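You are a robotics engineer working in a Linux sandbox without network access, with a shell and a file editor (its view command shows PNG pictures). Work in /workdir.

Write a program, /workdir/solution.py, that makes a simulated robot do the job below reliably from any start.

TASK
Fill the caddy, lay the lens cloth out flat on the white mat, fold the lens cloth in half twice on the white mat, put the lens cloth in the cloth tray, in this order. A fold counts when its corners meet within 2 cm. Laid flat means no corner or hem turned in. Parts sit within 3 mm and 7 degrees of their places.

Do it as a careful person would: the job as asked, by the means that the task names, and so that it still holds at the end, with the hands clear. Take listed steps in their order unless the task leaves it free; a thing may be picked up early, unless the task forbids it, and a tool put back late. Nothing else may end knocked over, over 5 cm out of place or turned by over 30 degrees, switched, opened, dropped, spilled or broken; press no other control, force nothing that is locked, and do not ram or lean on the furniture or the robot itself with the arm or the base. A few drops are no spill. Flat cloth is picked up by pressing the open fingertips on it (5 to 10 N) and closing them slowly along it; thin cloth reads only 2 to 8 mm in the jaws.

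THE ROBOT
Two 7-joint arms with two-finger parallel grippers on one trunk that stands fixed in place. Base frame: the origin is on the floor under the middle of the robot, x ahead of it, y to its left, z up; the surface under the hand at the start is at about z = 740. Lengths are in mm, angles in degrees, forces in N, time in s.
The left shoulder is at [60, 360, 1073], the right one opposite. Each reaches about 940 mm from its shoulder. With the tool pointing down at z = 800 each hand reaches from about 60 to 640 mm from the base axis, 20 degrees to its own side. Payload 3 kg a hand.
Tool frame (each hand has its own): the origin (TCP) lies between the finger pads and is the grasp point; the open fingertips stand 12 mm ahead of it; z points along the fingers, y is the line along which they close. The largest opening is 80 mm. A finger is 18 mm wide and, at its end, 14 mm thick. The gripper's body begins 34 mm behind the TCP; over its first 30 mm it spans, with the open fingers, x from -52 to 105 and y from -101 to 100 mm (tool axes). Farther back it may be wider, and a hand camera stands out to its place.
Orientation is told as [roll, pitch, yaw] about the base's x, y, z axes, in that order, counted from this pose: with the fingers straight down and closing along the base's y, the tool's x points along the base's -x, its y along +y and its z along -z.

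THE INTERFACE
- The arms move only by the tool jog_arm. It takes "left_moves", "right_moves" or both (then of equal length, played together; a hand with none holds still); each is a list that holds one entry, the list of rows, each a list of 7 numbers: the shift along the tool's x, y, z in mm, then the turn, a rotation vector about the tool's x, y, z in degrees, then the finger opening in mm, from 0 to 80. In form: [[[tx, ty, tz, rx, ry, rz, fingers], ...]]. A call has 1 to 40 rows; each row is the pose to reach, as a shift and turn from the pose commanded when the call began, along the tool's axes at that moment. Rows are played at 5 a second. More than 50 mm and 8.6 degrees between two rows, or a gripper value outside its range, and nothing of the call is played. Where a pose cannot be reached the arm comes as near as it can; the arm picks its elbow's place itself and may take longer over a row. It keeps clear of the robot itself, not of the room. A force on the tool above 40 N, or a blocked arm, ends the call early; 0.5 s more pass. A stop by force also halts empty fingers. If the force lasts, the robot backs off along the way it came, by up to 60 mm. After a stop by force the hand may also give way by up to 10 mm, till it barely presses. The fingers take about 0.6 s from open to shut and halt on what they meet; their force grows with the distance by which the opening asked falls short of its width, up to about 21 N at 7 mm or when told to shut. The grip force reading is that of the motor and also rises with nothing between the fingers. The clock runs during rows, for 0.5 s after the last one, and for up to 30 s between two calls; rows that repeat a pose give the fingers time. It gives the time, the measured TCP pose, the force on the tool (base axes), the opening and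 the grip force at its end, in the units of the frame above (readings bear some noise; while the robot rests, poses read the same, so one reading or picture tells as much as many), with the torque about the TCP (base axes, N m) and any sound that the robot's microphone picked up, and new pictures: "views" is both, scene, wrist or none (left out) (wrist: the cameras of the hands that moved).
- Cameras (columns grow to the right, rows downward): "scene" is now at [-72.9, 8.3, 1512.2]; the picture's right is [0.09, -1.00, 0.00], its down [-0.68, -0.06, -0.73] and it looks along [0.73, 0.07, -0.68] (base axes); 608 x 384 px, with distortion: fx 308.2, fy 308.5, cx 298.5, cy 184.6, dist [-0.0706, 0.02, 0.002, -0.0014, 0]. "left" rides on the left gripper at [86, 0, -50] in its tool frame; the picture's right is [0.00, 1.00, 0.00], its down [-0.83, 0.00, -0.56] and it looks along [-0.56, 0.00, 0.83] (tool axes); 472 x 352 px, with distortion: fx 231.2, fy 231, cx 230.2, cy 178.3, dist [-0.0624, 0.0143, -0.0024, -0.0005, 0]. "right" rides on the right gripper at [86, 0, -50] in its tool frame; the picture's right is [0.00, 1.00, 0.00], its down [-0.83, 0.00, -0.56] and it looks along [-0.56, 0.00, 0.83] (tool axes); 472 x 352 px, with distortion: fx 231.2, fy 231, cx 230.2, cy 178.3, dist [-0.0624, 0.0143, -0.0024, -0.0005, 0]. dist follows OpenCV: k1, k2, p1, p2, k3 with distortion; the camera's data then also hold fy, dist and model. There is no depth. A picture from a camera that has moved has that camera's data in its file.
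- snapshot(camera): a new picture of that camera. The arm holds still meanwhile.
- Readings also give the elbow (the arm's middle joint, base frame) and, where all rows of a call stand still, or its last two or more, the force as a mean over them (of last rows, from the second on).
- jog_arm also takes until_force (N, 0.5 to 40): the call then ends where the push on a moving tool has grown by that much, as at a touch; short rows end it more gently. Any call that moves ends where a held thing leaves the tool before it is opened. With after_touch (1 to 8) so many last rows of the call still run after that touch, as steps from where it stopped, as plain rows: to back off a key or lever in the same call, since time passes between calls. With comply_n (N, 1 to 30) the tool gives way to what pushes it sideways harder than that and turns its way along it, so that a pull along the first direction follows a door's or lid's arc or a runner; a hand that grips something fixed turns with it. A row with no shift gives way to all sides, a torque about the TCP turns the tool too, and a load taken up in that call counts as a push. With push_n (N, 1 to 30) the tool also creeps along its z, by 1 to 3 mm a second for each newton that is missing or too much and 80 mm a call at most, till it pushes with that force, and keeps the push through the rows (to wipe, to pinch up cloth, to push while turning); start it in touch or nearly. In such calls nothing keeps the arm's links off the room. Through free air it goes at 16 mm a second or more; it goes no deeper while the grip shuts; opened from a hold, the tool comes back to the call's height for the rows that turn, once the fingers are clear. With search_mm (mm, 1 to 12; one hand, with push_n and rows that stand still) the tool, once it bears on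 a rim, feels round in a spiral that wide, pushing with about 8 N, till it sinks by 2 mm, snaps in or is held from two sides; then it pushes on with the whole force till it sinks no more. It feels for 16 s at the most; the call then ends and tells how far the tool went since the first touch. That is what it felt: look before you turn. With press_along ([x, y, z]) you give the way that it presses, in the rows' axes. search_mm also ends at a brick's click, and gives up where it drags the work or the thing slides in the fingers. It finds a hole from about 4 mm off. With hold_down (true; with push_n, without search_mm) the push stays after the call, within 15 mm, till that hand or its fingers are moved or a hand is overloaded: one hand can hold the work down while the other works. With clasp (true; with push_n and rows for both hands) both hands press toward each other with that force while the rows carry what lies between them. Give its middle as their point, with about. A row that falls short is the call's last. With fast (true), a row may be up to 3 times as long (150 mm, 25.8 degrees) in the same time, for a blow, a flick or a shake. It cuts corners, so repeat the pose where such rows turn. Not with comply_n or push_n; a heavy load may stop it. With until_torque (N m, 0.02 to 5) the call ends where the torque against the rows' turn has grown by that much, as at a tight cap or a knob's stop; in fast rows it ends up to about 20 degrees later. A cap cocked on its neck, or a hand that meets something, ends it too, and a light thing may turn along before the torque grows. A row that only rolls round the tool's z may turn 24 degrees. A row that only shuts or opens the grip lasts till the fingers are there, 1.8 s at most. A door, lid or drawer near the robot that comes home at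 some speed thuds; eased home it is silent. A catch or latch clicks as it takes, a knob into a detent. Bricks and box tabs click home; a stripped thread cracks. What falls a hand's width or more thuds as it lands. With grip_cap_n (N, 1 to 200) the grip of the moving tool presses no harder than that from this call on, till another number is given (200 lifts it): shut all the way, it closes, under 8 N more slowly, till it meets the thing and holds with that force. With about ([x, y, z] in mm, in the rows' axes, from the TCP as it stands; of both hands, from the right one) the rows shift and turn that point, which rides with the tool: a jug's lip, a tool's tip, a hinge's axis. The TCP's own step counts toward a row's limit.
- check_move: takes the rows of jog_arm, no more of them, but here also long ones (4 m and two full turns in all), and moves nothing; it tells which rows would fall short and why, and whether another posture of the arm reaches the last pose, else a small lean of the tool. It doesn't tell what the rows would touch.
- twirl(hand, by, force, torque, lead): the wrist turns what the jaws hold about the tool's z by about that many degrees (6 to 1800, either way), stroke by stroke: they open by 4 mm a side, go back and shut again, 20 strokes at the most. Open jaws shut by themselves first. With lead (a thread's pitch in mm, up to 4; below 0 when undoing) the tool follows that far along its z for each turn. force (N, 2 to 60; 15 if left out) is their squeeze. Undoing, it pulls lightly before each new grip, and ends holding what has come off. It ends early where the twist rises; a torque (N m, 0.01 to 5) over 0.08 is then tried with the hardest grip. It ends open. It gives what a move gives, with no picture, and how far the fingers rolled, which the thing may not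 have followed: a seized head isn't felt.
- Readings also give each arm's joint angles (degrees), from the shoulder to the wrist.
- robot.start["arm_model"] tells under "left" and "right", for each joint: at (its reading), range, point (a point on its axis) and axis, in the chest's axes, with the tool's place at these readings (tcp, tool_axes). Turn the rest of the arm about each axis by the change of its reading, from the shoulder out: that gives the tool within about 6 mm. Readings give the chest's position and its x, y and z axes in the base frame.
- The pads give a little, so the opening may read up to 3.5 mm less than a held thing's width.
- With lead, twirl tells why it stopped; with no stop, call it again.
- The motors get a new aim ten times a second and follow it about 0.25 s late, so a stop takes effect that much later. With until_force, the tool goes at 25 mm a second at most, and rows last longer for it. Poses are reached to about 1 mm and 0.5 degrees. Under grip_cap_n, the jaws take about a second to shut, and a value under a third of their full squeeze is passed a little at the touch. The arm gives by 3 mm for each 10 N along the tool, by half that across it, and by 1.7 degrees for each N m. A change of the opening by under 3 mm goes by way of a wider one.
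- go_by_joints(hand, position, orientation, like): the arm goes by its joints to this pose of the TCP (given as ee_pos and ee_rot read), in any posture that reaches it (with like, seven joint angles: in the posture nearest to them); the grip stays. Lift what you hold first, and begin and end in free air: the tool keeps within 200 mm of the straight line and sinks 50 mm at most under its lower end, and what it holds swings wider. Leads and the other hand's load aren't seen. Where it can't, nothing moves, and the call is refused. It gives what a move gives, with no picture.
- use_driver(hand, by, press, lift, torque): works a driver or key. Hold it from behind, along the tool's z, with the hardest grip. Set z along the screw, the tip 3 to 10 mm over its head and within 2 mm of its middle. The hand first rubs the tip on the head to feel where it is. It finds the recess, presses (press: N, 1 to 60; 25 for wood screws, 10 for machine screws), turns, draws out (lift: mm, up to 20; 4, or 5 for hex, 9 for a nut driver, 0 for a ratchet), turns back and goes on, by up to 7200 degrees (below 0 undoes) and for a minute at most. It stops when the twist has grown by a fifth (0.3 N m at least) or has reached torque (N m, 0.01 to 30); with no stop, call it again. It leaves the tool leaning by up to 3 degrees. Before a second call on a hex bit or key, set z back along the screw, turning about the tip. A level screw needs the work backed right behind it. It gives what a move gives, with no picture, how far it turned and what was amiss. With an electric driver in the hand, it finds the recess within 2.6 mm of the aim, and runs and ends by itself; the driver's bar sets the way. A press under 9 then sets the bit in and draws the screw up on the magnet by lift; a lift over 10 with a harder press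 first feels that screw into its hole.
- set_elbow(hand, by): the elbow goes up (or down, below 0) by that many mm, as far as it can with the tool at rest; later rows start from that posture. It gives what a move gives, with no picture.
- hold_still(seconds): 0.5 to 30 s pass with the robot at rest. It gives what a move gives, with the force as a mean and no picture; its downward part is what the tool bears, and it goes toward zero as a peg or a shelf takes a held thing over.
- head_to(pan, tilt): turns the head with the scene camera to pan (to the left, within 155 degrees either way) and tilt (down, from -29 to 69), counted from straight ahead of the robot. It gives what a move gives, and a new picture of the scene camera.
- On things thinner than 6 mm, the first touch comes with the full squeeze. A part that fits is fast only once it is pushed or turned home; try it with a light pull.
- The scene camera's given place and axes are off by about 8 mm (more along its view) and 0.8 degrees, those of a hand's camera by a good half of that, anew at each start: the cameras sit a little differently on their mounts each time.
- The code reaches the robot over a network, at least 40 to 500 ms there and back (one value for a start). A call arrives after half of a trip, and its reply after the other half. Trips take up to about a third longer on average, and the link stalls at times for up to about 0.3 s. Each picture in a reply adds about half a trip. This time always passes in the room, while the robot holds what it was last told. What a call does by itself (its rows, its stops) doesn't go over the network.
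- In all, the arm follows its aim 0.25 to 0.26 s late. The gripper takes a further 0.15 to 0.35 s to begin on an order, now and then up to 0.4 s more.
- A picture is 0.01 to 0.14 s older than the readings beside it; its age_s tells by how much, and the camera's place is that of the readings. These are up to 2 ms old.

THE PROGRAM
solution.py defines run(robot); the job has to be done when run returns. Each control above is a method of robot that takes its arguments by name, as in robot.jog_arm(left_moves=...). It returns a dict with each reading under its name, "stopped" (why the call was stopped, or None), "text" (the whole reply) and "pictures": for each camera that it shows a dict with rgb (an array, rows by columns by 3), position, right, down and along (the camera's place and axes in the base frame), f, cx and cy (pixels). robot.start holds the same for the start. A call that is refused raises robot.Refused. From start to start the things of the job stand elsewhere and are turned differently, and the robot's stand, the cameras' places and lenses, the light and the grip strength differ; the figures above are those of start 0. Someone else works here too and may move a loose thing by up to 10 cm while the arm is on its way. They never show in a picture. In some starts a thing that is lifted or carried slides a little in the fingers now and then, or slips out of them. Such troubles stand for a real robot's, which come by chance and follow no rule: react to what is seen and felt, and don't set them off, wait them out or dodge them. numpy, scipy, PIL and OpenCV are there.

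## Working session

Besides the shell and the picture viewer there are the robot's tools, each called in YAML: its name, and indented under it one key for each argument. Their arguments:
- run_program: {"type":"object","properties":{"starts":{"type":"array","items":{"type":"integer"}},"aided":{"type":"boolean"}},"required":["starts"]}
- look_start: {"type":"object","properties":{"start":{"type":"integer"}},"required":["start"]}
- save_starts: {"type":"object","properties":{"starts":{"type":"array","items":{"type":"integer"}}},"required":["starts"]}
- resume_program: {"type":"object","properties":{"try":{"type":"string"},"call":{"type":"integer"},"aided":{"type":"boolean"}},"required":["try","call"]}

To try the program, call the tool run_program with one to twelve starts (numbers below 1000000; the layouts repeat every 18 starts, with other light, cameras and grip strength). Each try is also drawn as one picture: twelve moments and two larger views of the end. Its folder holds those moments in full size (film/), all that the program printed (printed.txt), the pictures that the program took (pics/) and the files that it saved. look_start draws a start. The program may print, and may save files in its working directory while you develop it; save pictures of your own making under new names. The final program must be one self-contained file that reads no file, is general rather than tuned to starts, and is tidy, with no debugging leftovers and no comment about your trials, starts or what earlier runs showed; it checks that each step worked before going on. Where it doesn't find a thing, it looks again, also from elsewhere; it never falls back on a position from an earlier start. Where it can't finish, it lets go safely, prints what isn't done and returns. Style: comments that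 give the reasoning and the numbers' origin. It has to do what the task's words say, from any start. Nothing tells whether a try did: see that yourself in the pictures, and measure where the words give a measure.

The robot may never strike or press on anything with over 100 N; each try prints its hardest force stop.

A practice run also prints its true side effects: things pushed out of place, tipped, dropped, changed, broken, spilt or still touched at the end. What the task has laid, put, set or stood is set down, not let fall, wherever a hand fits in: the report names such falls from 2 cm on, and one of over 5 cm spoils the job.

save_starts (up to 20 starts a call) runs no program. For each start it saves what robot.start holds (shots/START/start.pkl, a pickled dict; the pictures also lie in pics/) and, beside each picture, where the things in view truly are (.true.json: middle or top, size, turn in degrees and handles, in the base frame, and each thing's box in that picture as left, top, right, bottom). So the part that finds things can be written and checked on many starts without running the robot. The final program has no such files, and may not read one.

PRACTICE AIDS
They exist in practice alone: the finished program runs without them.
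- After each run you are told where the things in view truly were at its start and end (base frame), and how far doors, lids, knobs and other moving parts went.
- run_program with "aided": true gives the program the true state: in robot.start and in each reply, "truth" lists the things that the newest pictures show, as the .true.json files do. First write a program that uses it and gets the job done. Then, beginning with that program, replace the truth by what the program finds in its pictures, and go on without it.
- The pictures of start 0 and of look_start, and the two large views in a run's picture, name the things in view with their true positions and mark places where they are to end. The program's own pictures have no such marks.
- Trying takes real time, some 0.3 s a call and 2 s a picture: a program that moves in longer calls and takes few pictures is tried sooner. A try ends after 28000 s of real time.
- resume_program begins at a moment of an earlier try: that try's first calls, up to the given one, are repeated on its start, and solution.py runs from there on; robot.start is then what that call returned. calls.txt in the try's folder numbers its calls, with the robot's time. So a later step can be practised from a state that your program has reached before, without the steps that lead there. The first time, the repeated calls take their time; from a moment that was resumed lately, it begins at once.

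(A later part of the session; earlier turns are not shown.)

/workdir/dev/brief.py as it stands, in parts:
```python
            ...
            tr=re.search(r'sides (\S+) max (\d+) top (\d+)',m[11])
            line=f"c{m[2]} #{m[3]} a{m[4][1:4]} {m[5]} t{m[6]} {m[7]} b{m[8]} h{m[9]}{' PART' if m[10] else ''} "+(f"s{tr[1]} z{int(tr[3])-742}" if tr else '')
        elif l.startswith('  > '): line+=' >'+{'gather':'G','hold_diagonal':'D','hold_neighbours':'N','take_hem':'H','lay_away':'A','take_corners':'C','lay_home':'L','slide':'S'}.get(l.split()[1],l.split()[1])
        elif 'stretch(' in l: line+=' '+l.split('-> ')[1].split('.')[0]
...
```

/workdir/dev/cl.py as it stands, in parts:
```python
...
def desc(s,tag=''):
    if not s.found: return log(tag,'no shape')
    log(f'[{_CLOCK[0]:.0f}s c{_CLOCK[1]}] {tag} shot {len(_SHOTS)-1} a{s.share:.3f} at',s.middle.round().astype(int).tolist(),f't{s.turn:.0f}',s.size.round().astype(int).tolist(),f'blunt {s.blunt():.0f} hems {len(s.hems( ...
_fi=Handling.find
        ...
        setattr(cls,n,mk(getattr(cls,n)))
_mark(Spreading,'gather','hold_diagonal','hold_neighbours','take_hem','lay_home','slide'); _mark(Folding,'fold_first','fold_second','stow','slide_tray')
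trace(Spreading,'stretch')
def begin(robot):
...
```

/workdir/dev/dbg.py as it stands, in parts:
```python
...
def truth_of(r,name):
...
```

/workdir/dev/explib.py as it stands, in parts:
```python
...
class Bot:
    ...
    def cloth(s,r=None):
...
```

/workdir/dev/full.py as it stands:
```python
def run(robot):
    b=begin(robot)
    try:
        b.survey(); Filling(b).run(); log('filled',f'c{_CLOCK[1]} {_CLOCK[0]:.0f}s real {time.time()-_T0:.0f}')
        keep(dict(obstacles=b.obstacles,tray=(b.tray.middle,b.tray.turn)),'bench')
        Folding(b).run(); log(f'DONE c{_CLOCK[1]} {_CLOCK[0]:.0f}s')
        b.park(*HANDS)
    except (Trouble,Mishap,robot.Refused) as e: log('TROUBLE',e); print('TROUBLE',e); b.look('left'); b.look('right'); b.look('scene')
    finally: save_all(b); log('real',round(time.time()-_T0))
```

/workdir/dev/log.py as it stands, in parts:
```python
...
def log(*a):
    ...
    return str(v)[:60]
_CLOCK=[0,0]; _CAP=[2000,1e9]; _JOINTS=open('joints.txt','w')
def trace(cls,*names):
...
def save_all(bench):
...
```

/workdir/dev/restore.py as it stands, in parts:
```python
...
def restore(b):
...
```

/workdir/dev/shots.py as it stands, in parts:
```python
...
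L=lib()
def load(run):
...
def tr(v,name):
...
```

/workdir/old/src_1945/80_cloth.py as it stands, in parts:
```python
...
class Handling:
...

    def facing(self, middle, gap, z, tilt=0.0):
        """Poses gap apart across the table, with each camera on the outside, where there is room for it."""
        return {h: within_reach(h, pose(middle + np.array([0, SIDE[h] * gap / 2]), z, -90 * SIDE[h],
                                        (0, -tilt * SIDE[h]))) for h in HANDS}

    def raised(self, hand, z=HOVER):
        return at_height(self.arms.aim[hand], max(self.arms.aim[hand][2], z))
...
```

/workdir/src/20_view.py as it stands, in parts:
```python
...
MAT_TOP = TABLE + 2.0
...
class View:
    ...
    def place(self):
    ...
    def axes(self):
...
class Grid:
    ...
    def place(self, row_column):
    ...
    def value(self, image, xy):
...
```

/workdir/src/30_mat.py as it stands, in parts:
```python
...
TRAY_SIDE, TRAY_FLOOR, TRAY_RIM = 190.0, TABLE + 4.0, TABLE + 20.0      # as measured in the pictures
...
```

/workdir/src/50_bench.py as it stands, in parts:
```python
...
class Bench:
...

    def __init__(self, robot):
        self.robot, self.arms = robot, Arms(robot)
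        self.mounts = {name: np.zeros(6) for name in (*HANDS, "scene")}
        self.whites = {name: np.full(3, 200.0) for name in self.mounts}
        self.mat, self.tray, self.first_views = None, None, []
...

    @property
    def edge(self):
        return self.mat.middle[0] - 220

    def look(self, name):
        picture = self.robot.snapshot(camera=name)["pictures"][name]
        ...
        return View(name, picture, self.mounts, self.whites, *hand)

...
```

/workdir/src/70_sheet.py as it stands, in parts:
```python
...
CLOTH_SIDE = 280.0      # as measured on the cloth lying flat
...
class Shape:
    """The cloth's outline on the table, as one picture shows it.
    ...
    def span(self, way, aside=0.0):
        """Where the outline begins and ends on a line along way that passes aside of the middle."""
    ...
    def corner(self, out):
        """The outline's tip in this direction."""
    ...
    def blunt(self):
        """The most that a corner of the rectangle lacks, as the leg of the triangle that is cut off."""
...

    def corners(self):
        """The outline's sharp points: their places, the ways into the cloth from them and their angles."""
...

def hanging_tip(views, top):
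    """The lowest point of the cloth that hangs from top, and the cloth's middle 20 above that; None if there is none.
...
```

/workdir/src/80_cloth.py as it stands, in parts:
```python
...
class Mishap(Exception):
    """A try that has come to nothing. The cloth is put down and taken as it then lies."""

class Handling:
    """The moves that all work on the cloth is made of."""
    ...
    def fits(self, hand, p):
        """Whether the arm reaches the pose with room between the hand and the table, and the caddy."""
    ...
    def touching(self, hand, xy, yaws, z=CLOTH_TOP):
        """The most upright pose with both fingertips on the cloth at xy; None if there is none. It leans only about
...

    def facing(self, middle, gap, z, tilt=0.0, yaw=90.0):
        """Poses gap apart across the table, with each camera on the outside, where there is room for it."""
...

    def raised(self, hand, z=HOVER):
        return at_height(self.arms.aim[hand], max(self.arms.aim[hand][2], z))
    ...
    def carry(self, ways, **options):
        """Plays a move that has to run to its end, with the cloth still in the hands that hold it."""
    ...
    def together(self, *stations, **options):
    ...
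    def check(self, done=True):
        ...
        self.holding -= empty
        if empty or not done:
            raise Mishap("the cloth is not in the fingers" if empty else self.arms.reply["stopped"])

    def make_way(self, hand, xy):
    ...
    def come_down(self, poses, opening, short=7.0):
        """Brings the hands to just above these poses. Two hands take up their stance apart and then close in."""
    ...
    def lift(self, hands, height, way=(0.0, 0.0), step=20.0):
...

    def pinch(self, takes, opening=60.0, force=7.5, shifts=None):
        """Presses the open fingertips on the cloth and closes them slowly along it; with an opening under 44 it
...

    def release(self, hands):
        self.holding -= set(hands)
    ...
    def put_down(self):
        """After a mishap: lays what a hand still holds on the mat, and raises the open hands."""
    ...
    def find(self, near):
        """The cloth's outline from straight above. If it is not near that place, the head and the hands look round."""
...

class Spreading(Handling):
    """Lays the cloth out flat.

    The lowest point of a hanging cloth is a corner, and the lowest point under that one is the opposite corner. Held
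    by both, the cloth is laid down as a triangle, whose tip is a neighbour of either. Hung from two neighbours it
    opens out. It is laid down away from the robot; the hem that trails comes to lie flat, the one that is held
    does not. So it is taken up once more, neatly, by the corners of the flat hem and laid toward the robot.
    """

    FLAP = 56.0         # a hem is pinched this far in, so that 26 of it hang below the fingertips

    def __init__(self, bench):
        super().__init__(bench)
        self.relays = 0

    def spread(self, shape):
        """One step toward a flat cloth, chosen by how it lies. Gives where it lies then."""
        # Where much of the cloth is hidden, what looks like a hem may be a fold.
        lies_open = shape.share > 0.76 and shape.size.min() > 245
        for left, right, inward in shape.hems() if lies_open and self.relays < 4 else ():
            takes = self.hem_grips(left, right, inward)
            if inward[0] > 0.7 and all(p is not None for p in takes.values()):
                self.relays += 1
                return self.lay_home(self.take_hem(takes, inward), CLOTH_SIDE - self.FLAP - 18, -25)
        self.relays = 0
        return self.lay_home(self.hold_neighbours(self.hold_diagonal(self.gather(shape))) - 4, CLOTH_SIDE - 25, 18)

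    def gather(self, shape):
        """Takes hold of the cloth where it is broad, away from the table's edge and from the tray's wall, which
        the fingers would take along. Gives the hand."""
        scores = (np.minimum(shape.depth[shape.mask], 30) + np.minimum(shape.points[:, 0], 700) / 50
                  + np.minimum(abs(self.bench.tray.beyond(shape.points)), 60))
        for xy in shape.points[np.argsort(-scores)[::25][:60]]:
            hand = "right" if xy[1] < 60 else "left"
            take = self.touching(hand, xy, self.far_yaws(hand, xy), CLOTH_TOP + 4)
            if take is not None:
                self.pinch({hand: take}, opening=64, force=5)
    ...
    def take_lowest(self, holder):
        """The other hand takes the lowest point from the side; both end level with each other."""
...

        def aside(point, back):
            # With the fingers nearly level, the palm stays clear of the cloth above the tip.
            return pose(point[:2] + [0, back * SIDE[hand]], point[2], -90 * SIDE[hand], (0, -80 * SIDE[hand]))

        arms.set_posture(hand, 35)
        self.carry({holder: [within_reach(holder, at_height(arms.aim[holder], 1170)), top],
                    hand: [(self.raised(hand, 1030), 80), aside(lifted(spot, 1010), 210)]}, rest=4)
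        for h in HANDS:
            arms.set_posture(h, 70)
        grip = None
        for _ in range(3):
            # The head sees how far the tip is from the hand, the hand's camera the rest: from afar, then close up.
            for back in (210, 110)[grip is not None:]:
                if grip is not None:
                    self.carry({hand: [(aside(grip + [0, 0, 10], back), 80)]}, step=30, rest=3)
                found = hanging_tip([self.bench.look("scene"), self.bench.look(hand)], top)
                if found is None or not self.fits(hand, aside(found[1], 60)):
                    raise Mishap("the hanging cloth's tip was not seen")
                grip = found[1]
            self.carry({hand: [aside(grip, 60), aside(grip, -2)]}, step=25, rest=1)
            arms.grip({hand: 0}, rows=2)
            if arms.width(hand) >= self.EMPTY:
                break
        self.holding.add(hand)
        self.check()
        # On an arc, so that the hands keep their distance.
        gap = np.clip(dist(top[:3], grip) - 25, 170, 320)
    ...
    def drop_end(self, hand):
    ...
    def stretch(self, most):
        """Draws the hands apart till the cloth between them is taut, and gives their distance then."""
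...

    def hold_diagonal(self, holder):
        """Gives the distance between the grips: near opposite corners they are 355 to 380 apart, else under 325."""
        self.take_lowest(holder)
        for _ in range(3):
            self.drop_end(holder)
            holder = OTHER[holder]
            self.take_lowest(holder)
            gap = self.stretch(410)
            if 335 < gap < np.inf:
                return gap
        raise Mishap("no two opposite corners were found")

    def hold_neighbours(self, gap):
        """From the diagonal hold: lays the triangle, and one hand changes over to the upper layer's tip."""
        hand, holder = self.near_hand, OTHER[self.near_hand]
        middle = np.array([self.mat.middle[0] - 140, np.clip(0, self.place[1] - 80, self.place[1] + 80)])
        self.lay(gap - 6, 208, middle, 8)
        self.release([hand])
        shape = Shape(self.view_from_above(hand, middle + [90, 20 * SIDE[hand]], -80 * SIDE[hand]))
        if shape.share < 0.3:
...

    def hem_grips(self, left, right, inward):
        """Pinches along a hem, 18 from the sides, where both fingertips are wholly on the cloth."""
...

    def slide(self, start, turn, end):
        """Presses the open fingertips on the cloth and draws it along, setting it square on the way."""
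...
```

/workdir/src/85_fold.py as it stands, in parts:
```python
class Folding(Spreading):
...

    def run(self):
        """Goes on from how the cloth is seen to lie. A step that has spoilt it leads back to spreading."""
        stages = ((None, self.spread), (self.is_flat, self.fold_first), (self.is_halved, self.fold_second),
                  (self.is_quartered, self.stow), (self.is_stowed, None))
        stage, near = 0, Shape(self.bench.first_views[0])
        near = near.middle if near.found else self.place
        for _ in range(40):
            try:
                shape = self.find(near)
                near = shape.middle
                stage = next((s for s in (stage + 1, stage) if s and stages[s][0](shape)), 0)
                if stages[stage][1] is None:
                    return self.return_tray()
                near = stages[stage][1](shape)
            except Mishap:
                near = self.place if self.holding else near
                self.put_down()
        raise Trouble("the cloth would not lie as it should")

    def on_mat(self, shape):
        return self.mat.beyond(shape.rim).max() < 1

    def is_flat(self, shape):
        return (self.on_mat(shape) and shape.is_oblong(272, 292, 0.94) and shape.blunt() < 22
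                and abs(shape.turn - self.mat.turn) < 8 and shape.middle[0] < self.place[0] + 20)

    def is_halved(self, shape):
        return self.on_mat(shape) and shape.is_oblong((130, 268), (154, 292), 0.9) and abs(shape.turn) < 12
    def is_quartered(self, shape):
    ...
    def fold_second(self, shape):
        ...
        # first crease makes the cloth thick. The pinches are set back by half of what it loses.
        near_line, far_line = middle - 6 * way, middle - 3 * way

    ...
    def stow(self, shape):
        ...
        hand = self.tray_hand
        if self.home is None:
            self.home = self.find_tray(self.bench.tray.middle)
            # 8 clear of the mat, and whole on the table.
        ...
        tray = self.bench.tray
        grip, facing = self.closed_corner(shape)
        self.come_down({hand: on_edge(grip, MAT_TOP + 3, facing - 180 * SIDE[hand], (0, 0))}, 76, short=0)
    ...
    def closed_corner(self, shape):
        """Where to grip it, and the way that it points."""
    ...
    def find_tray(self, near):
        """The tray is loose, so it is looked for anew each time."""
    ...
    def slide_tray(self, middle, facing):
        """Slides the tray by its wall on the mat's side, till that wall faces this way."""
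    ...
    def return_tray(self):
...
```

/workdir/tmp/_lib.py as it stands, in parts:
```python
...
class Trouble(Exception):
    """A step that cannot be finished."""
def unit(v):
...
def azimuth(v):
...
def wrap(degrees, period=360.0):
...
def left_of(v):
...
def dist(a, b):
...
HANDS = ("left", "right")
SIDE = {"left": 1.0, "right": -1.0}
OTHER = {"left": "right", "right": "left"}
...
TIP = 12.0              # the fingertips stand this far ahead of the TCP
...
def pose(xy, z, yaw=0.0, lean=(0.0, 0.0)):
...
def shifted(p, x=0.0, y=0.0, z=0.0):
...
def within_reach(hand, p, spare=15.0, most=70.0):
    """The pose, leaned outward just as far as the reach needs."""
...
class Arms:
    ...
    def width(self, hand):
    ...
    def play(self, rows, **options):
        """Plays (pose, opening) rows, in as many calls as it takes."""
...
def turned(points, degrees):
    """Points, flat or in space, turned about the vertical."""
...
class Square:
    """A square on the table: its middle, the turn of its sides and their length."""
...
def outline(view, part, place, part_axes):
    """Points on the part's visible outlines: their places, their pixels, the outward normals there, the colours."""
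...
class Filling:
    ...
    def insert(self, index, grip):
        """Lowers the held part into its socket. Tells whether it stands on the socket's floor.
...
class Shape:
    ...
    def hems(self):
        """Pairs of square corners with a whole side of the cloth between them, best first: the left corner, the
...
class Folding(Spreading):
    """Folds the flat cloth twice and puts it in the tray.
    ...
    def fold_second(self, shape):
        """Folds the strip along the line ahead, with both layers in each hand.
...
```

```bash
cd /workdir && grep -h -A40 'fold_first' runs/079_start2/log.txt runs/079_start9/log.txt | grep SEE | cut -c1-260; python3 dev/tops.py 4 079_start2:68,69,70,74 079_start9:88,89,90 079_start0:92; python3 - <<'E'
import pickle
d=pickle.load(open('/workdir/runs/079_start2/all.pkl','rb'))
for i in (68,70,74):
    print([t for t in d['shots'][i]['truth'] if t['name']=='lens cloth'])
E
```

```text
[619s c270] SEE shot 69 a0.468 at [661, 81] t1 [144, 279] blunt 16 hems 2  TRUE [[719, -56], [723, -51], [722, 219], [722, 216]] sides [272, 6, 270, 3] max 275 top 752 open 0.5
[674s c287] SEE shot 70 a0.249 at [653, 121] t5 [148, 153] blunt 43 hems 0  TRUE [[717, 200], [718, 176], [705, 189], [703, 201]] sides [14, 24, 20, 13] max 29 top 769 open 0.27
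[708s c301] SEE shot 73 a0.249 at [653, 121] t4 [149, 153] blunt 44 hems 0  TRUE [[717, 200], [718, 176], [705, 189], [703, 201]] sides [14, 24, 20, 13] max 29 top 769 open 0.27
[738s c310] SEE shot 74 a0.237 at [666, -218] t-43 [150, 147] blunt 35 hems 0  TRUE [[656, -118], [673, -125], [661, -135], [644, -130]] sides [17, 18, 16, 17] max 30 top 780 open 0.26
[716s c329] SEE shot 89 a0.461 at [661, 181] t0 [140, 276] blunt 14 hems 2  TRUE [[721, 44], [721, 47], [726, 320], [726, 316]] sides [272, 7, 273, 5] max 276 top 751 open 0.5
[774s c346] SEE shot 90 a0.242 at [658, 211] t4 [144, 152] blunt 39 hems 0  TRUE [[725, 287], [723, 270], [716, 279], [713, 291]] sides [12, 17, 12, 13] max 23 top 773 open 0.26
[{'name': 'lens cloth', 'centre': [726.0, 82.0, 744.0], 'corners': [[856.0, 221.0, 743.0], [595.0, 210.0, 759.0], [594.0, -53.0, 743.0], [858.0, -50.0, 747.0]], 'top_z': 759.0, 'own_corners': [[594.0, -53.0, 743.0], [858.0, -50.0, 747.0], [856.0, 221.0, 743.0], [595.0, 210.0, 759.0]], 'lies_open': 0.95}]
[{'name': 'lens cloth', 'centre': [655.0, 125.0, 747.0], 'corners': [[717.0, 200.0, 743.0], [572.0, 171.0, 752.0], [600.0, 63.0, 753.0], [717.0, 54.0, 760.0]], 'top_z': 769.0, 'own_corners': [[717.0, 200.0, 743.0], [718.0, 176.0, 743.0], [705.0, 189.0, 752.0], [703.0, 201.0, 747.0]], 'lies_open': 0.27}]
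[{'name': 'lens cloth', 'centre': [667.0, -215.0, 750.0], 'corners': [[656.0, -118.0, 745.0], [576.0, -223.0, 745.0], [677.0, -295.0, 758.0], [757.0, -233.0, 745.0]], 'top_z': 780.0, 'own_corners': [[656.0, -118.0, 745.0], [673.0, -125.0, 745.0], [661.0, -135.0, 750.0], [644.0, -130.0, 749.0]], 'lies_open': 0.26}]
```

View /workdir/tmp/a.png

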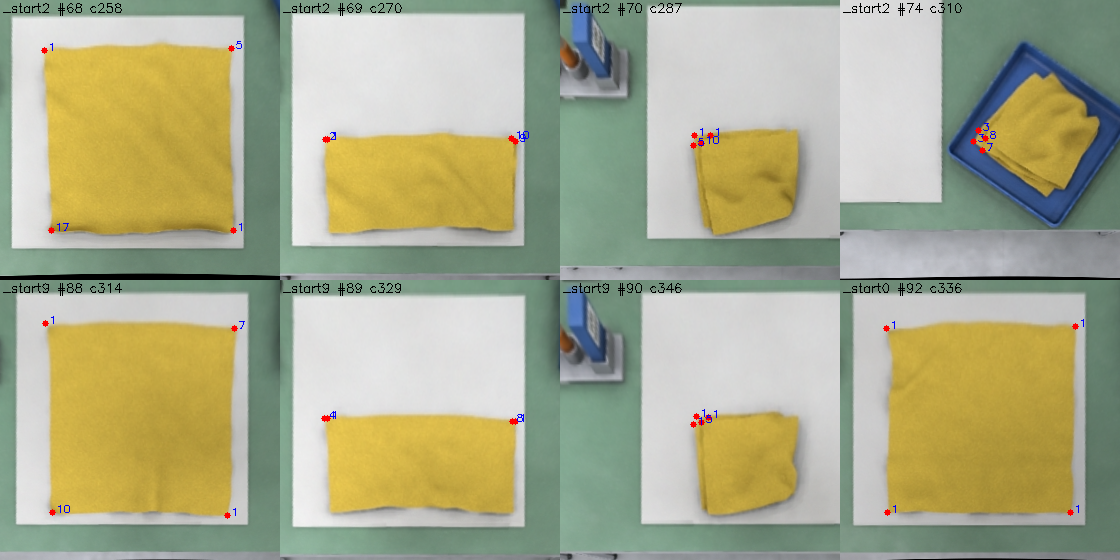

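```bash
cd /workdir && python3 - <<'E'
import pickle,glob,os,numpy as np
for r in sorted(glob.glob('runs/0[5-7]*')):
    f=r+'/all.pkl'
    if not os.path.exists(f): continue
    try: d=pickle.load(open(f,'rb'))
    except Exception as e: continue
    last=None
    for i,s in enumerate(d['shots']):
        t=[t for t in s['truth'] or [] if t['name']=='lens cloth']
        if not t: continue
        t=t[0]; c=np.array(t['own_corners']); m=np.linalg.norm(c[:,None,:2]-c[None,:,:2],axis=2).max()
        if m<45 and t['top_z']<790 and (last is None or np.abs(c-last).max()>3):
            last=c; o=np.argsort(c[:,2]+0.01*c[:,1]); q=c[o]; q[:,:2]-=q[:,:2].mean(0)
            print(r[5:],i,'c',s['call'],'at',np.round(t['centre'][:2]).astype(int).tolist(),'x',q[:,0].round().astype(int).tolist(),'y',q[:,1].round().astype(int).tolist(),'z',(q[:,2]-742).astype(int).tolist(),'max',round(m))
E
```

```text
050_start16 0 c 1 at [655, 79] x [-8, -4, 6, 5] y [-8, 2, 6, 0] z [1, 1, 2, 3] max 20
050_start16 1 c 5 at [654, 87] x [-4, -6, 3, 7] y [-13, 5, 11, -4] z [1, 1, 1, 4] max 25
050_start16 4 c 12 at [833, -195] x [-5, 15, -12, 1] y [-2, -8, 4, 6] z [3, 9, 19, 22] max 30
051_start16 0 c 5 at [654, 81] x [-6, -2, 6, 2] y [-9, 0, 7, 1] z [1, 1, 2, 3] max 20
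051_start16 1 c 11 at [654, 84] x [-2, 2, 0, 0] y [-10, 1, 7, 2] z [1, 2, 3, 4] max 17
051_start16 2 c 17 at [656, 84] x [-1, -1, 2, 0] y [-12, 6, 6, -1] z [1, 1, 2, 3] max 18
051_start16 3 c 23 at [657, 84] x [-6, 4, 2, 1] y [-11, 5, 6, 1] z [1, 1, 1, 3] max 19
051_start16 4 c 29 at [656, 84] x [-7, 7, 2, -1] y [-11, 4, 6, 2] z [0, 2, 2, 3] max 21
051_start16 5 c 35 at [658, 84] x [-2, 6, 0, -4] y [-10, 3, 5, 1] z [1, 3, 3, 4] max 16
052_start16 0 c 2 at [655, 79] x [-8, -4, 6, 5] y [-8, 2, 6, 0] z [1, 1, 2, 3] max 20
052_start16 3 c 10 at [657, 82] x [-8, -4, 4, 8] y [-9, 2, 10, -2] z [0, 2, 2, 4] max 22
052_start16 6 c 17 at [840, -211] x [-4, -18, 6, 16] y [-3, 5, 8, -9] z [3, 3, 3, 5] max 36
053_start16 0 c 2 at [655, 79] x [-8, -4, 6, 5] y [-8, 2, 6, 0] z [1, 1, 2, 3] max 20
054_start16 0 c 2 at [655, 79] x [-8, -4, 6, 5] y [-8, 2, 6, 0] z [1, 1, 2, 3] max 20
054_start16 3 c 11 at [658, 86] x [-10, -6, 6, 10] y [-8, 5, 12, -8] z [0, 1, 2, 3] max 26
054_start16 7 c 19 at [851, -213] x [18, -16, -7, 6] y [-16, 5, 1, 10] z [3, 3, 4, 4] max 40
055_start16 0 c 2 at [655, 79] x [-8, -4, 6, 5] y [-8, 2, 6, 0] z [1, 1, 2, 3] max 20
055_start16 2 c 8 at [655, 79] x [-8, -4, 8, 4] y [-4, 6, -12, 10] z [1, 2, 3, 3] max 23
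055_start16 3 c 11 at [654, 9] x [-6, -4, 8, 2] y [-4, 6, -12, 10] z [1, 2, 3, 3] max 24
055_start16 5 c 18 at [653, 18] x [-4, -5, 2, 8] y [-9, 8, 12, -11] z [1, 1, 1, 3] max 24
055_start16 6 c 21 at [650, -55] x [-4, -6, 2, 8] y [-6, 7, 11, -11] z [1, 1, 2, 3] max 23
055_start16 8 c 28 at [650, -57] x [-2, -4, 8, 0] y [-4, 9, -14, 9] z [1, 2, 3, 3] max 26
055_start16 9 c 31 at [652, -134] x [-3, 8, -5, 0] y [-4, -12, 8, 8] z [-1, 1, 2, 3] max 25
055_start16 11 c 38 at [652, -126] x [-4, 10, -5, 0] y [-6, -12, 10, 8] z [-1, 1, 2, 3] max 26
055_start16 12 c 41 at [645, -184] x [-4, 0, -6, 10] y [-3, 8, 10, -14] z [-1, 0, 0, 1] max 29
056_start16 2 c 19 at [682, 96] x [9, -9, -6, 7] y [-6, -2, 8, 0] z [1, 1, 1, 4] max 20
057_start16 2 c 18 at [676, 104] x [0, 5, -7, 3] y [-8, -3, 4, 6] z [1, 1, 1, 3] max 14
058_start16 0 c 2 at [676, 104] x [0, 5, -7, 3] y [-8, -3, 4, 6] z [1, 1, 1, 3] max 14
058_start16 2 c 12 at [676, 104] x [8, -5, -4, 2] y [-3, 4, -7, 6] z [1, 1, 3, 7] max 15
059_start16 0 c 2 at [676, 104] x [0, 5, -7, 3] y [-8, -3, 4, 6] z [1, 1, 1, 3] max 14
060_start16 0 c 2 at [676, 104] x [0, 5, -7, 3] y [-8, -3, 4, 6] z [1, 1, 1, 3] max 14
060_start16 3 c 9 at [677, 99] x [-3, 5, 0, -1] y [-9, -6, 8, 7] z [1, 1, 1, 6] max 17
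060_start16 4 c 12 at [648, 136] x [-9, 5, 5, -2] y [-9, -8, 6, 11] z [1, 1, 1, 7] max 21
060_start16 5 c 16 at [646, 141] x [7, -12, 7, -1] y [-9, -8, 5, 13] z [1, 1, 1, 7] max 24
060_start16 7 c 20 at [651, 138] x [10, 4, -11, -4] y [-8, 2, -6, 14] z [1, 1, 2, 5] max 26
060_start16 8 c 23 at [630, 171] x [8, 14, -14, -8] y [-3, -9, -3, 14] z [1, 2, 2, 6] max 32
060_start16 9 c 27 at [628, 175] x [10, 16, -14, -10] y [-1, -9, -5, 14] z [1, 2, 3, 5] max 35
061_start16 0 c 2 at [676, 104] x [0, 5, -7, 3] y [-8, -3, 4, 6] z [1, 1, 1, 3] max 14
061_start16 3 c 9 at [688, 104] x [2, 6, -6, -2] y [-7, -4, 4, 7] z [1, 1, 1, 3] max 15
061_start16 4 c 12 at [658, 110] x [10, 8, -9, -9] y [-5, 2, -7, 11] z [1, 1, 4, 13] max 25
061_start16 5 c 16 at [652, 111] x [-10, 8, 16, -15] y [-6, -6, 3, 10] z [1, 1, 1, 15] max 32
061_start16 7 c 20 at [657, 109] x [-13, 7, 18, -11] y [-7, -7, 5, 8] z [1, 1, 1, 17] max 33
062_start16 5 c 17 at [681, 88] x [3, -2, 4, -4] y [4, -8, -4, 6] z [1, 2, 2, 4] max 14
062_start16 9 c 28 at [682, 79] x [-7, 0, 2, 5] y [-14, -10, 2, 22] z [1, 1, 1, 5] max 39
062_start16 12 c 35 at [680, 86] x [4, 6, -9, -1] y [-10, -8, -11, 28] z [1, 1, 3, 3] max 40
062_start16 13 c 40 at [679, 88] x [4, 6, -12, 2] y [-8, -7, -10, 24] z [1, 1, 2, 3] max 37
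063_start16 0 c 2 at [681, 91] x [3, 4, -3, -4] y [5, -4, -8, 6] z [1, 2, 3, 4] max 14
063_start16 8 c 18 at [680, 86] x [-7, 4, 5, -1] y [-11, -7, 8, 9] z [1, 1, 1, 4] max 22
063_start16 9 c 20 at [679, 83] x [-11, 4, 9, -3] y [-12, -8, 12, 10] z [1, 1, 1, 4] max 31
064_start16 0 c 2 at [679, 83] x [-11, 4, 9, -3] y [-12, -8, 12, 10] z [1, 1, 1, 4] max 31
065_start16 0 c 2 at [681, 91] x [3, 4, -3, -4] y [5, -4, -8, 6] z [1, 2, 3, 4] max 14
065_start16 5 c 16 at [644, 135] x [4, 5, -4, -4] y [-4, 3, -8, 10] z [1, 1, 2, 4] max 18
066_start16 0 c 2 at [681, 91] x [3, 4, -3, -4] y [5, -4, -8, 6] z [1, 2, 3, 4] max 14
066_start16 3 c 8 at [678, 96] x [3, 5, -3, -4] y [-3, 2, -6, 8] z [1, 1, 3, 4] max 14
066_start16 5 c 16 at [630, 145] x [2, 7, -5, -4] y [-2, 1, -6, 8] z [1, 1, 2, 4] max 14
067_start16 2 c 18 at [677, 137] x [3, -12, 14, -6] y [-11, 7, 12, -8] z [1, 2, 2, 4] max 28
068_start16 0 c 2 at [655, 79] x [-8, -4, 6, 5] y [-8, 2, 6, 0] z [1, 1, 2, 3] max 20
069_start16 0 c 2 at [655, 79] x [-8, -4, 6, 5] y [-8, 2, 6, 0] z [1, 1, 2, 3] max 20
069_start16 5 c 21 at [650, 78] x [-5, -5, 5, 4] y [-5, 2, 5, -2] z [1, 1, 2, 4] max 14
069_start16 9 c 29 at [658, -213] x [-3, 3, -2, 3] y [-2, -2, 4, 0] z [3, 3, 4, 5] max 8
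069_start16 11 c 42 at [850, -212] x [-2, 4, -4, 2] y [-4, -1, 3, 1] z [3, 3, 4, 5] max 9
079_start2 70 c 287 at [655, 125] x [7, 6, -8, -6] y [-16, 8, 10, -2] z [1, 1, 5, 10] max 29
079_start2 74 c 310 at [667, -215] x [14, -2, -14, 2] y [2, 9, -3, -8] z [3, 3, 7, 8] max 29
079_start2 75 c 320 at [922, -216] x [-8, 6, -6, 8] y [3, 14, -14, -3] z [3, 3, 7, 8] max 30
079_start9 90 c 346 at [660, 218] x [4, 6, -6, -3] y [-12, 5, 9, -3] z [1, 1, 1, 5] max 23
```

```bash
cd /workdir && cp -r src old/src_0200 && python3 - <<'E'
import re
p='src/80_cloth.py'; s=open(p).read()
def rep(a,b,cnt=1):
    global s
    assert s.count(a)>=1,a
    s=s.replace(a,b,cnt)
def cut(a,b,new):
    global s
    i=s.index(a); j=s.index(b,i) if b else len(s)
    s=s[:i]+new+s[j:]
cut('    def facing(','    def raised(','''    def facing(self, middle, gap, z, tilt=0.0):
        """Poses gap apart across the table, with each camera on the outside, where there is room for it."""
        return {h: within_reach(h, pose(middle + np.array([0, SIDE[h] * gap / 2]), z, -90 * SIDE[h],
                                        (0, -tilt * SIDE[h]))) for h in HANDS}

''')
cut('    def pinch(','    def release(','''    def pinch(self, takes, opening=60.0, force=7.5):
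        """Presses the open fingertips on the cloth and closes them slowly along it; with an opening under 44 it
        would not rise between them."""
        arms = self.arms
        self.come_down(takes, opening)
        openings = [opening] * 6 + [*np.arange(opening - 4, 0, -4), 0, 0, 0]
        # Thin cloth gliding into the jaws can read as a thing that has left them, which ends the call.
        for _ in range(3):
            done = arms.play({h: [(arms.aim[h], w) for w in openings] for h in takes}, push_n=force)
            if done or "left the tool" not in arms.reply["stopped"]:
                break
            openings = [w for w in openings if w <= max(max(arms.width(h) for h in takes), 0) + 2]
        self.holding |= set(takes)
        self.check(done)

''')
cut('class Spreading(','    def gather(','''class Spreading(Handling):
    """Lays the cloth out flat.

    The lowest point of a hanging cloth is a corner, and the lowest point under that one is the opposite corner. Held
    by both, the cloth is laid down as a triangle, whose tip is a neighbour of either. Hung from two neighbours it
    opens out.

    When it is laid down, the hem that trails comes to lie flat and the one that is held does not. So it is laid
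    toward the robot, taken neatly by the far hem, laid away, and taken neatly by the near hem. Laid toward the robot
    once more, that hem is tucked under, and it rolls out when the cloth is drawn along the mat to its place.
    """

    FAR, NEAR = 1, -1
    FLAP = 56.0                         # a hem is pinched this far in, so that 26 of it hang below the fingertips
    DROP = CLOTH_SIDE - FLAP - 18       # and the rest of the cloth this far below the TCP

    def __init__(self, bench):
        super().__init__(bench)
        self.trailed = None     # the hem that has just been laid flat
        self.layings = 0        # since the cloth was last taken up as a heap

    def spread(self, shape):
        """One step toward a flat cloth, chosen by how it lies. Gives where it lies then."""
        trailed, self.trailed = self.trailed, None
        self.layings += 1
        if self.layings <= 5:
            if trailed == self.FAR and (takes := self.hem_grips(shape, self.FAR)):
                return self.lay_away(self.take_hem(takes, self.FAR))
            # Where much of the cloth is hidden, what looks like a hem may be a fold.
            if (trailed == self.NEAR or shape.share > 0.8) and (takes := self.hem_grips(shape, self.NEAR)):
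                near = self.lay_toward(self.take_hem(takes, self.NEAR), self.DROP)
                return self.draw_home(near) if trailed == self.NEAR or shape.blunt() < 22 else near
        self.layings = 0
        return self.lay_toward(self.hold_neighbours(self.hold_diagonal(self.gather(shape))) - 4, CLOTH_SIDE - 25)

''')
cut('        grip = None\n','        self.holding.add(hand)\n        self.check()\n        # On an arc','''        # The head sees how far the tip is from the hand, the hand's camera the rest: from afar, then close up.
        afar = self.bench.look(hand)
        grip = self.find_tip(hand, top, [afar], aside)
        # Outlines tell least about how far away the tip is, so a hand that misses it tries deeper and shallower.
        for deeper in (4, 22, -12, 40):
            self.carry({hand: [(aside(grip + [0, 0, 10], 110), 80)]}, step=30, rest=3)
            grip = self.find_tip(hand, top, [afar, self.bench.look(hand)], aside)
            self.carry({hand: [aside(grip, 60), aside(grip, -deeper)]}, step=25, rest=1)
            arms.grip({hand: 0}, rows=2)
            if arms.width(hand) >= self.EMPTY:
                break
''')
rep('''        def aside(point, back):
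            # With the fingers nearly level, the palm stays clear of the cloth above the tip.
            return pose(point[:2] + [0, back * SIDE[hand]], point[2], -90 * SIDE[hand], (0, -80 * SIDE[hand]))

''','''        def aside(point, back):
            # With the fingers nearly level, the palm stays clear of the cloth above the tip.
            return pose(point[:2] + [0, back * SIDE[hand]], point[2], -90 * SIDE[hand], (0, -80 * SIDE[hand]))

        def find_tip(*views):
            found = hanging_tip([*views, self.bench.look("scene")], top)
            if found is None or not self.fits(hand, aside(found[1], 60)):
                raise Mishap("the hanging cloth's tip was not seen")
            return found[1]

''')
rep("self.find_tip(hand, top, [afar], aside)","find_tip(afar)")
rep("self.find_tip(hand, top, [afar, self.bench.look(hand)], aside)","find_tip(afar, self.bench.look(hand))")
cut('    def hold_diagonal(','    def hold_neighbours(','''    def hold_diagonal(self, holder):
        """Gives the distance between the grips: near opposite corners they are 355 to 380 apart, else under 325."""
        at_corner = False
        for _ in range(5):
            try:
                self.take_lowest(holder)
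                if at_corner and 335 < (gap := self.stretch(410)) < np.inf:
                    return gap
                holder, at_corner = OTHER[holder], True
            except Mishap:
                # As long as one hand has the cloth, the other can try again.
                if len(self.holding) != 1 or self.arms.reply["stopped"] and "left the tool" not in self.arms.reply["stopped"]:
                    raise
                at_corner |= holder not in self.holding
                holder, = self.holding
            self.drop_end(OTHER[holder])
        raise Mishap("no two opposite corners were found")

''')
cut('    def hem_grips(','    def slide(','''    def hem_grips(self, shape, which):
        """Pinches along the far or the near hem, 18 from the sides, where both fingertips are wholly on the cloth.
        None if that hem is not seen to lie across the table at its full length, or is out of reach."""
        hem = shape.hem(which)
        if hem is None:
            return None
        left, right, out = hem
        across = unit(left - right)
        spots = {h: corner - self.FLAP * out - 18 * SIDE[h] * across for h, corner in zip(HANDS, (left, right))}
        # A side that runs inward from its corner is followed by up to 20.
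        for h, spot in spots.items():
            tips = [spot + step * out for step in (-36, 36)]
            inset = next((d for d in range(0, 21, 4) if all(shape.margin(tip - d * SIDE[h] * across) >= 11 for tip in tips)), None)
            if inset is None:
                return None
            spots[h] = spot - inset * SIDE[h] * across
        takes = {h: self.touching(h, spot, [azimuth(across) - 90 - 90 * SIDE[h]]) for h, spot in spots.items()}
        return takes if all(p is not None for p in takes.values()) else None

    def take_hem(self, takes, which):
        """Lifts the cloth by a hem and draws that taut. Gives the distance between the grips."""
        self.pinch(takes)
        gap = dist(*(p[:2] + TIP * axes(p)[:2, 2] for p in takes.values()))
        self.lift(HANDS, 80, (-40 * which, 0))
        self.together(self.facing(self.place - [60, 0], gap - 6, 1020), step=35, rest=1)
        return min(self.stretch(gap + 30) - 4, gap + 30)

    def lay(self, gap, depth, end, tilt=0.0):
        """Lays the cloth, which hangs depth low, while drawing it toward the robot till the hands are at end. Its
        lower edge has to meet the mat at a flat angle and trail a good way, or it would be turned under."""
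        stations = ((depth + 45, depth + 40), (depth + 45, depth + 8), (depth - 15, depth - 25), (25, 50), (0, 24))
        self.together(*[self.facing(end + [x, 0], gap, MAT_TOP + z, tilt) for x, z in stations], step=30, rest=1)

    def lay_toward(self, gap, depth):
        """The hands end 20 short of the mat, which leaves the edge of a tucked hem on it, where it can't snag."""
        end = np.array([self.mat.middle[0] - self.mat.side / 2 - 20, self.place[1]])
        self.lay(gap, depth, end)
        self.release(HANDS)
        self.trailed = self.FAR
        return end + [100, 0]

    def lay_away(self, gap):
        """The near hem touches down just on the mat; the hands go on as far as they can."""
        start = np.array([self.mat.middle[0] - self.mat.side / 2 + 5, self.place[1]])

        def station(x, z):
            return self.facing(start + [x, 0], gap, MAT_TOP + z)

        end = next((x for x in range(220, 150, -5) if all(self.fits(*pair) for pair in station(x, 45).items())), 150)
        self.together(station(0, self.DROP + 45), rest=3)
        self.together(station(0, self.DROP + 8), station(50, self.DROP - 22), station(end - 10, 105), station(end, 45),
                      step=30, rest=1)
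        self.release(HANDS)
        self.trailed = self.NEAR
        return start + [110, 0]

    def draw_home(self, near):
        """Draws the cloth to its place by the middle of its far hem."""
        shape = self.find(near)
        if (hem := shape.hem(self.FAR)) is None:
            return shape.middle
        left, right, out = hem
        aside = ((left + right) / 2 - shape.middle) @ left_of(out)
        start = shape.middle + aside * left_of(out) + (shape.span(out, aside)[1] - 22) * out
        self.trailed = None
        self.slide(start, azimuth(out), self.place + [CLOTH_SIDE / 2 - 16, 0])
        return self.place

''')
open(p,'w').write(s)

p='src/70_sheet.py'; s=open(p).read()
cut('    def corners(self):','def hanging_tip','''    def margin(self, xy):
        """How far this point lies inside the outline."""
        return float(self.grid.value(self.depth, np.asarray(xy)[None])[0])

    def hem(self, ahead):
        """The far hem (ahead = 1) or the near one (-1): its left corner, its right one and the way out of the cloth.
        None unless it has about its full length, runs across the table and has no cloth lying far beyond it."""
        left, right = (self.corner(unit([ahead, side])) for side in (1, -1))
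        out = ahead * left_of(unit(right - left))
        if 245 < dist(left, right) < 300 and ahead * out[0] > 0.9 and ((self.rim - left) @ out).max() < 35:
            return left, right, out
        return None


''')
open(p,'w').write(s)

p='src/50_bench.py'; s=open(p).read()
rep('''    @property
    def edge(self):
        return self.mat.middle[0] - 220

''','')
open(p,'w').write(s)

p='src/85_fold.py'; s=open(p).read()
cut('    def run(self):','    def on_mat(','''    def run(self):
        try:
            self.work()
        finally:
            self.put_down()
            self.return_tray()

    def work(self):
        """Goes on from how the cloth is seen to lie. A step that has spoilt it leads back to spreading."""
        stages = ((None, self.spread), (self.is_flat, self.fold_first), (self.is_halved, self.fold_second),
                  (self.is_quartered, self.stow), (self.is_stowed, None))
        stage, near = 0, Shape(self.bench.first_views[0])
        near = near.middle if near.found else self.place
        for _ in range(50):
            try:
                shape = self.find(near)
                near = shape.middle
                stage = next((s for s in (stage + 1, stage) if s and stages[s][0](shape)), 0)
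                if stages[stage][1] is None:
                    return
                near = stages[stage][1](shape)
            except Mishap:
                near = self.place if self.holding else near
                self.put_down()
        raise Trouble("the cloth would not lie as it should")

''')
cut('''        if self.home is None:
            self.home = self.find_tray''','        grip, facing = self.closed_corner(shape)','''        tray = self.find_tray(self.bench.tray.middle)
        self.home = self.home or tray
        # 8 clear of the mat, and whole on the table.
        station = self.mat.middle + [-80, SIDE[hand] * ((self.mat.side + TRAY_SIDE * 2 ** 0.5) / 2 + 8)]
        self.slide_tray(station, azimuth(self.closed_corner(shape)[0] - station) + 45 * SIDE[hand])
        tray, shape = self.bench.tray, self.find(shape.middle)
        if not self.is_quartered(shape):
            return shape.middle
''')
rep("middle - 6 * way, middle - 3 * way","middle - 3 * way, middle - 6 * way")
open(p,'w').write(s)
E
sed -n '/^class Grid/,/^class /p' src/20_view.py | head -50; grep -n "class Square" -A14 src/30_mat.py; python3 --version
```

```text
class Grid:
    """A map of the table: rows along x, columns along y."""

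    def __init__(self, low, high, cell):
        self.low, self.cell = np.array(low, float), cell
        self.xy = np.stack(np.meshgrid(np.arange(low[0], high[0], cell), np.arange(low[1], high[1], cell),
                                       indexing="ij"), -1)

    def place(self, row_column):
        return self.low + np.asarray(row_column, float) * self.cell

    def value(self, image, xy):
        return sample(image, ((np.asarray(xy) - self.low) / self.cell)[..., ::-1])

    def of(self, view, image, z=MAT_TOP):
        return sample(image, view.pixels(lifted(self.xy, z)))

    def share(self, views, colour, z=MAT_TOP):
        """In what share of the pictures that show a place it has that colour; 0 where none shows it."""
        hits, shown = 0.0, 0.0
        for view in views:
            pixels = view.pixels(lifted(self.xy, z))
            hits += sample(view.mask(colour) * view.mask("clear"), pixels)
            shown += sample(view.mask("clear"), pixels)
        return hits / np.maximum(shown, 1)

    def mean_at(self, image, offsets):
        """For each place, the mean of the map at these offsets from it."""
        cells = np.round(np.asarray(offsets) / self.cell).astype(int)
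        size = np.abs(cells).max()
        kernel = np.zeros((2 * size + 1,) * 2, np.float32)
        np.add.at(kernel, tuple((cells + size).T), 1 / len(cells))
        return cv2.filter2D(image.astype(np.float32), -1, kernel, borderType=cv2.BORDER_REPLICATE)

    def peak(self, image):
        return float(image.max()), self.place(np.unravel_index(image.argmax(), image.shape))


def turned(points, degrees):
    """Points, flat or in space, turned about the vertical."""
    points = np.array(points, float)
    points[..., :2] = points[..., :2] @ np.array([heading(degrees), heading(degrees + 90)])
    return points


def spread(*spans):
    """All combinations of the steps; each span is (most, step) and runs from -most to most."""
    return np.array(list(itertools.product(*[np.arange(-most, most + step / 2, step) for most, step in spans])))

7:class Square:
8-    """A square on the table: its middle, the turn of its sides and their length."""
9-
10-    def __init__(self, middle, turn, side):
11-        self.middle, self.turn, self.side = np.array(middle[:2], float), float(turn), float(side)
12-
13-    def at(self, ahead, left):
14-        return self.middle + np.multiply.outer(ahead, heading(self.turn)) + np.multiply.outer(
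15-            left, heading(self.turn + 90))
16-
17-    def local(self, xy):
18-        return (np.asarray(xy)[..., :2] - self.middle) @ np.array([heading(self.turn), heading(self.turn + 90)]).T
19-
20-    def beyond(self, xy):
21-        """How far points lie outside the square; below 0 they are inside."""
Python 3.13.15
```

```bash
cd /workdir && python3 - <<'E'
p='src/80_cloth.py'; s=open(p).read()
def rep(a,b,cnt=1):
    global s
    assert s.count(a)>=1,a
    s=s.replace(a,b,cnt)
rep('''class Handling:''','''class Slip(Mishap):
    """A hand that should hold the cloth is empty."""


class Handling:''')
rep('''        if empty or not done:
            raise Mishap("the cloth is not in the fingers" if empty else self.arms.reply["stopped"])
''','''        if empty:
            raise Slip("the cloth is not in the fingers")
        if not done:
            raise Mishap(self.arms.reply["stopped"])
''')
rep('''            except Mishap:
                # As long as one hand has the cloth, the other can try again.
                if len(self.holding) != 1 or self.arms.reply["stopped"] and "left the tool" not in self.arms.reply["stopped"]:
''','''            except Slip:
                # As long as one hand has the cloth, the other can try again.
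                if not self.holding:
''')
open(p,'w').write(s)
p='dev/cl.py'; s=open(p).read()
rep("{len(s.hems())}","{2*(s.hem(1) is not None)+(s.hem(-1) is not None)}")
rep("'take_hem','lay_home','slide'","'take_lowest','take_hem','lay_toward','lay_away','slide'")
s+='''
def four(b,tag,hand=None,ang=0):
    v=b.look(hand or 'scene'); t=truth_of({'truth':v.truth},'lens cloth')
    if not t: return log(tag,'no truth')
    c=np.array(t['own_corners'],float); l=turned(c-c.mean(0),-ang)
    log(f'FOUR {tag} #{v.shot} c{_CLOCK[1]} x',l[:,0].round().astype(int).tolist(),'y',l[:,1].round().astype(int).tolist(),'z',(c[:,2]-742).astype(int).tolist(),'max',round(cdist(c,c).max()),'top',t['top_z'])
'''
open(p,'w').write(s)
p='dev/brief.py'; s=open(p).read()
rep("'lay_home':'L'","'lay_toward':'T','take_lowest':'l'")
rep('''(f"s{tr[1]} z{int(tr[3])-742}" if tr else '')''','''(f"s{tr[1]} z{int(tr[3])-742}"+(f" MAX{tr[2]}" if int(tr[2])<60 else '') if tr else '')''')
open(p,'w').write(s)
E
python3 dev/restore.py 079_start2 079_start9 079_start0 > dev/rs.py; cut -c1-150 dev/rs.py | head -3
sed -i 's/_CAP=\[2000,1e9\]/_CAP=[2700,1e9]/' dev/log.py
cat > dev/b1.py <<'E'

_full=run
def run(robot):
    if 'clock' in robot.start and robot.start['clock']<5: return _full(robot)
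    b=begin(robot); restore(b); f=Folding(b)
    try:
        for h in HANDS: b.arms.aim[h][3]=wrap(b.arms.aim[h][3])
        _lr=Folding.lay_ridge
        def lr(self,stations,way):
            four(b,'pinched','scene'); b.look('left'); b.look('right')
            self.lift(HANDS, 50, step=15)
            self.together({h: shifted(self.arms.aim[h], z=115) for h in HANDS}, step=20, rest=2); four(b,'hang')
            self.together(stations[0], step=25, turn=4, rest=3); four(b,'hang2')
            self.together(*stations[1:], step=20, turn=4, rest=1); four(b,'laid'); b.look('left'); b.look('right')
            self.holding = set()
            steps = ((0, 10), (0, 20), (8, 30), (18, 40), (28, 50), (38, 50), (45, 50), (45, 50))
            self.arms.play({h: [(shifted(p, *(on * way)), opening) for on, opening in steps] for h, p in stations[-1].items()})
            four(b,'open')
            self.lift(HANDS, 100, step=30)
        Folding.lay_ridge=lr
        s=f.find(f.place-[60,0]); near=f.fold_second(s); s=f.find(near); four(b,'done','left')
    except (Trouble,Mishap,robot.Refused) as e: log('TROUBLE',e); print('TROUBLE',e)
    finally: save_all(b); log('real',round(time.time()-_T0))
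E
dev/mk.sh dev/cl.py dev/cadlog.py dev/rs.py dev/full.py dev/b1.py
cat > dev/t_hem.py <<'E'
import sys,pickle; sys.path.insert(0,'/workdir/dev')
from shots import *
class B: pass
for a in sys.argv[1:]:
    run,ids=a.split(':'); vs,mat=load(run); k=pickle.load(open(f'/workdir/runs/{run}/bench.pkl','rb'))
    b=B(); b.arms=None; b.mat=mat; b.obstacles=k['obstacles']; b.tray=L.Square(*k['tray'],190); f=L.Folding(b)
    for i in ids.split(','):
        s=L.Shape(vs[int(i)])
        print(run,i,[(s.hem(w) is not None, (t:=f.hem_grips(s,w)) and [p[:4].round().astype(int).tolist() for p in t.values()]) for w in (1,-1)])
E
python3 dev/t_hem.py 079_start0:52,89,90 079_start2:65,66 079_start9:74,75,87 079_start13:43,72 079_start1:43 079_start6:58,80; tail -3 runs/079_start2/calls.txt | cut -c1-200; sed -n '268,272p' runs/079_start2/calls.txt | cut -c1-120
```

```text
_REST={'079_start2': ({'left': [-4.537, 4.917, 9.51, -0.084, 0.184, 0.09], 'right': [3.01, 1.578, 6.034, 0.343, 0.252, 0.34], 'scene': [-2.972, -2.349
def restore(b):
079_start0 52 [(True, [[634, 196, 756, -95], [616, -17, 756, 85]]), (False, None)]
079_start0 89 [(True, [[626, 204, 756, -93], [614, -26, 756, 87]]), (False, None)]
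079_start0 90 [(True, [[792, 193, 756, -89], [797, -28, 758, 91]]), (True, [[641, 187, 756, -90], [641, -31, 756, 90]])]
079_start2 65 [(True, [[666, 215, 756, -94], [650, -11, 756, 86]]), (False, None)]
079_start2 66 [(True, [[799, 197, 756, -91], [797, -25, 758, 89]]), (True, [[646, 190, 756, -90], [646, -34, 756, 90]])]
079_start9 74 [(True, [[626, 322, 756, -87], [638, 98, 756, 93]]), (True, [[578, 309, 756, -91], [574, 93, 756, 89]])]
079_start9 75 [(True, None), (True, [[645, 290, 756, -91], [641, 73, 756, 89]])]
079_start9 87 [(True, [[660, 325, 756, -89], [664, 95, 756, 91]]), (True, [[574, 308, 756, -91], [570, 93, 756, 89]])]
079_start13 43 [(True, [[616, 376, 756, -88], [625, 153, 756, 92]]), (True, [[580, 360, 756, -93], [569, 145, 756, 87]])]
079_start13 72 [(True, [[629, 370, 756, -89], [632, 136, 756, 91]]), (True, [[567, 360, 756, -91], [563, 138, 756, 89]])]
079_start1 43 [(True, [[590, -122, 756, -77], [636, -331, 756, 103]]), (False, None)]
079_start6 58 [(True, [[640, 299, 756, -97], [613, 71, 756, 83]]), (True, [[573, 304, 756, -89], [576, 88, 756, 91]])]
079_start6 80 [(True, [[627, 342, 756, -81], [662, 111, 756, 99]]), (True, [[579, 310, 756, -95], [562, 101, 756, 85]])]
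319 764.7 s jog_arm
320 764.9 s snapshot
321 769.9 s jog_arm
268 614.5 s jog_arm
269 618.9 s jog_arm
270 619.1 s snapshot
271 625.0 s jog_arm
272 626.6 s jog_arm
```

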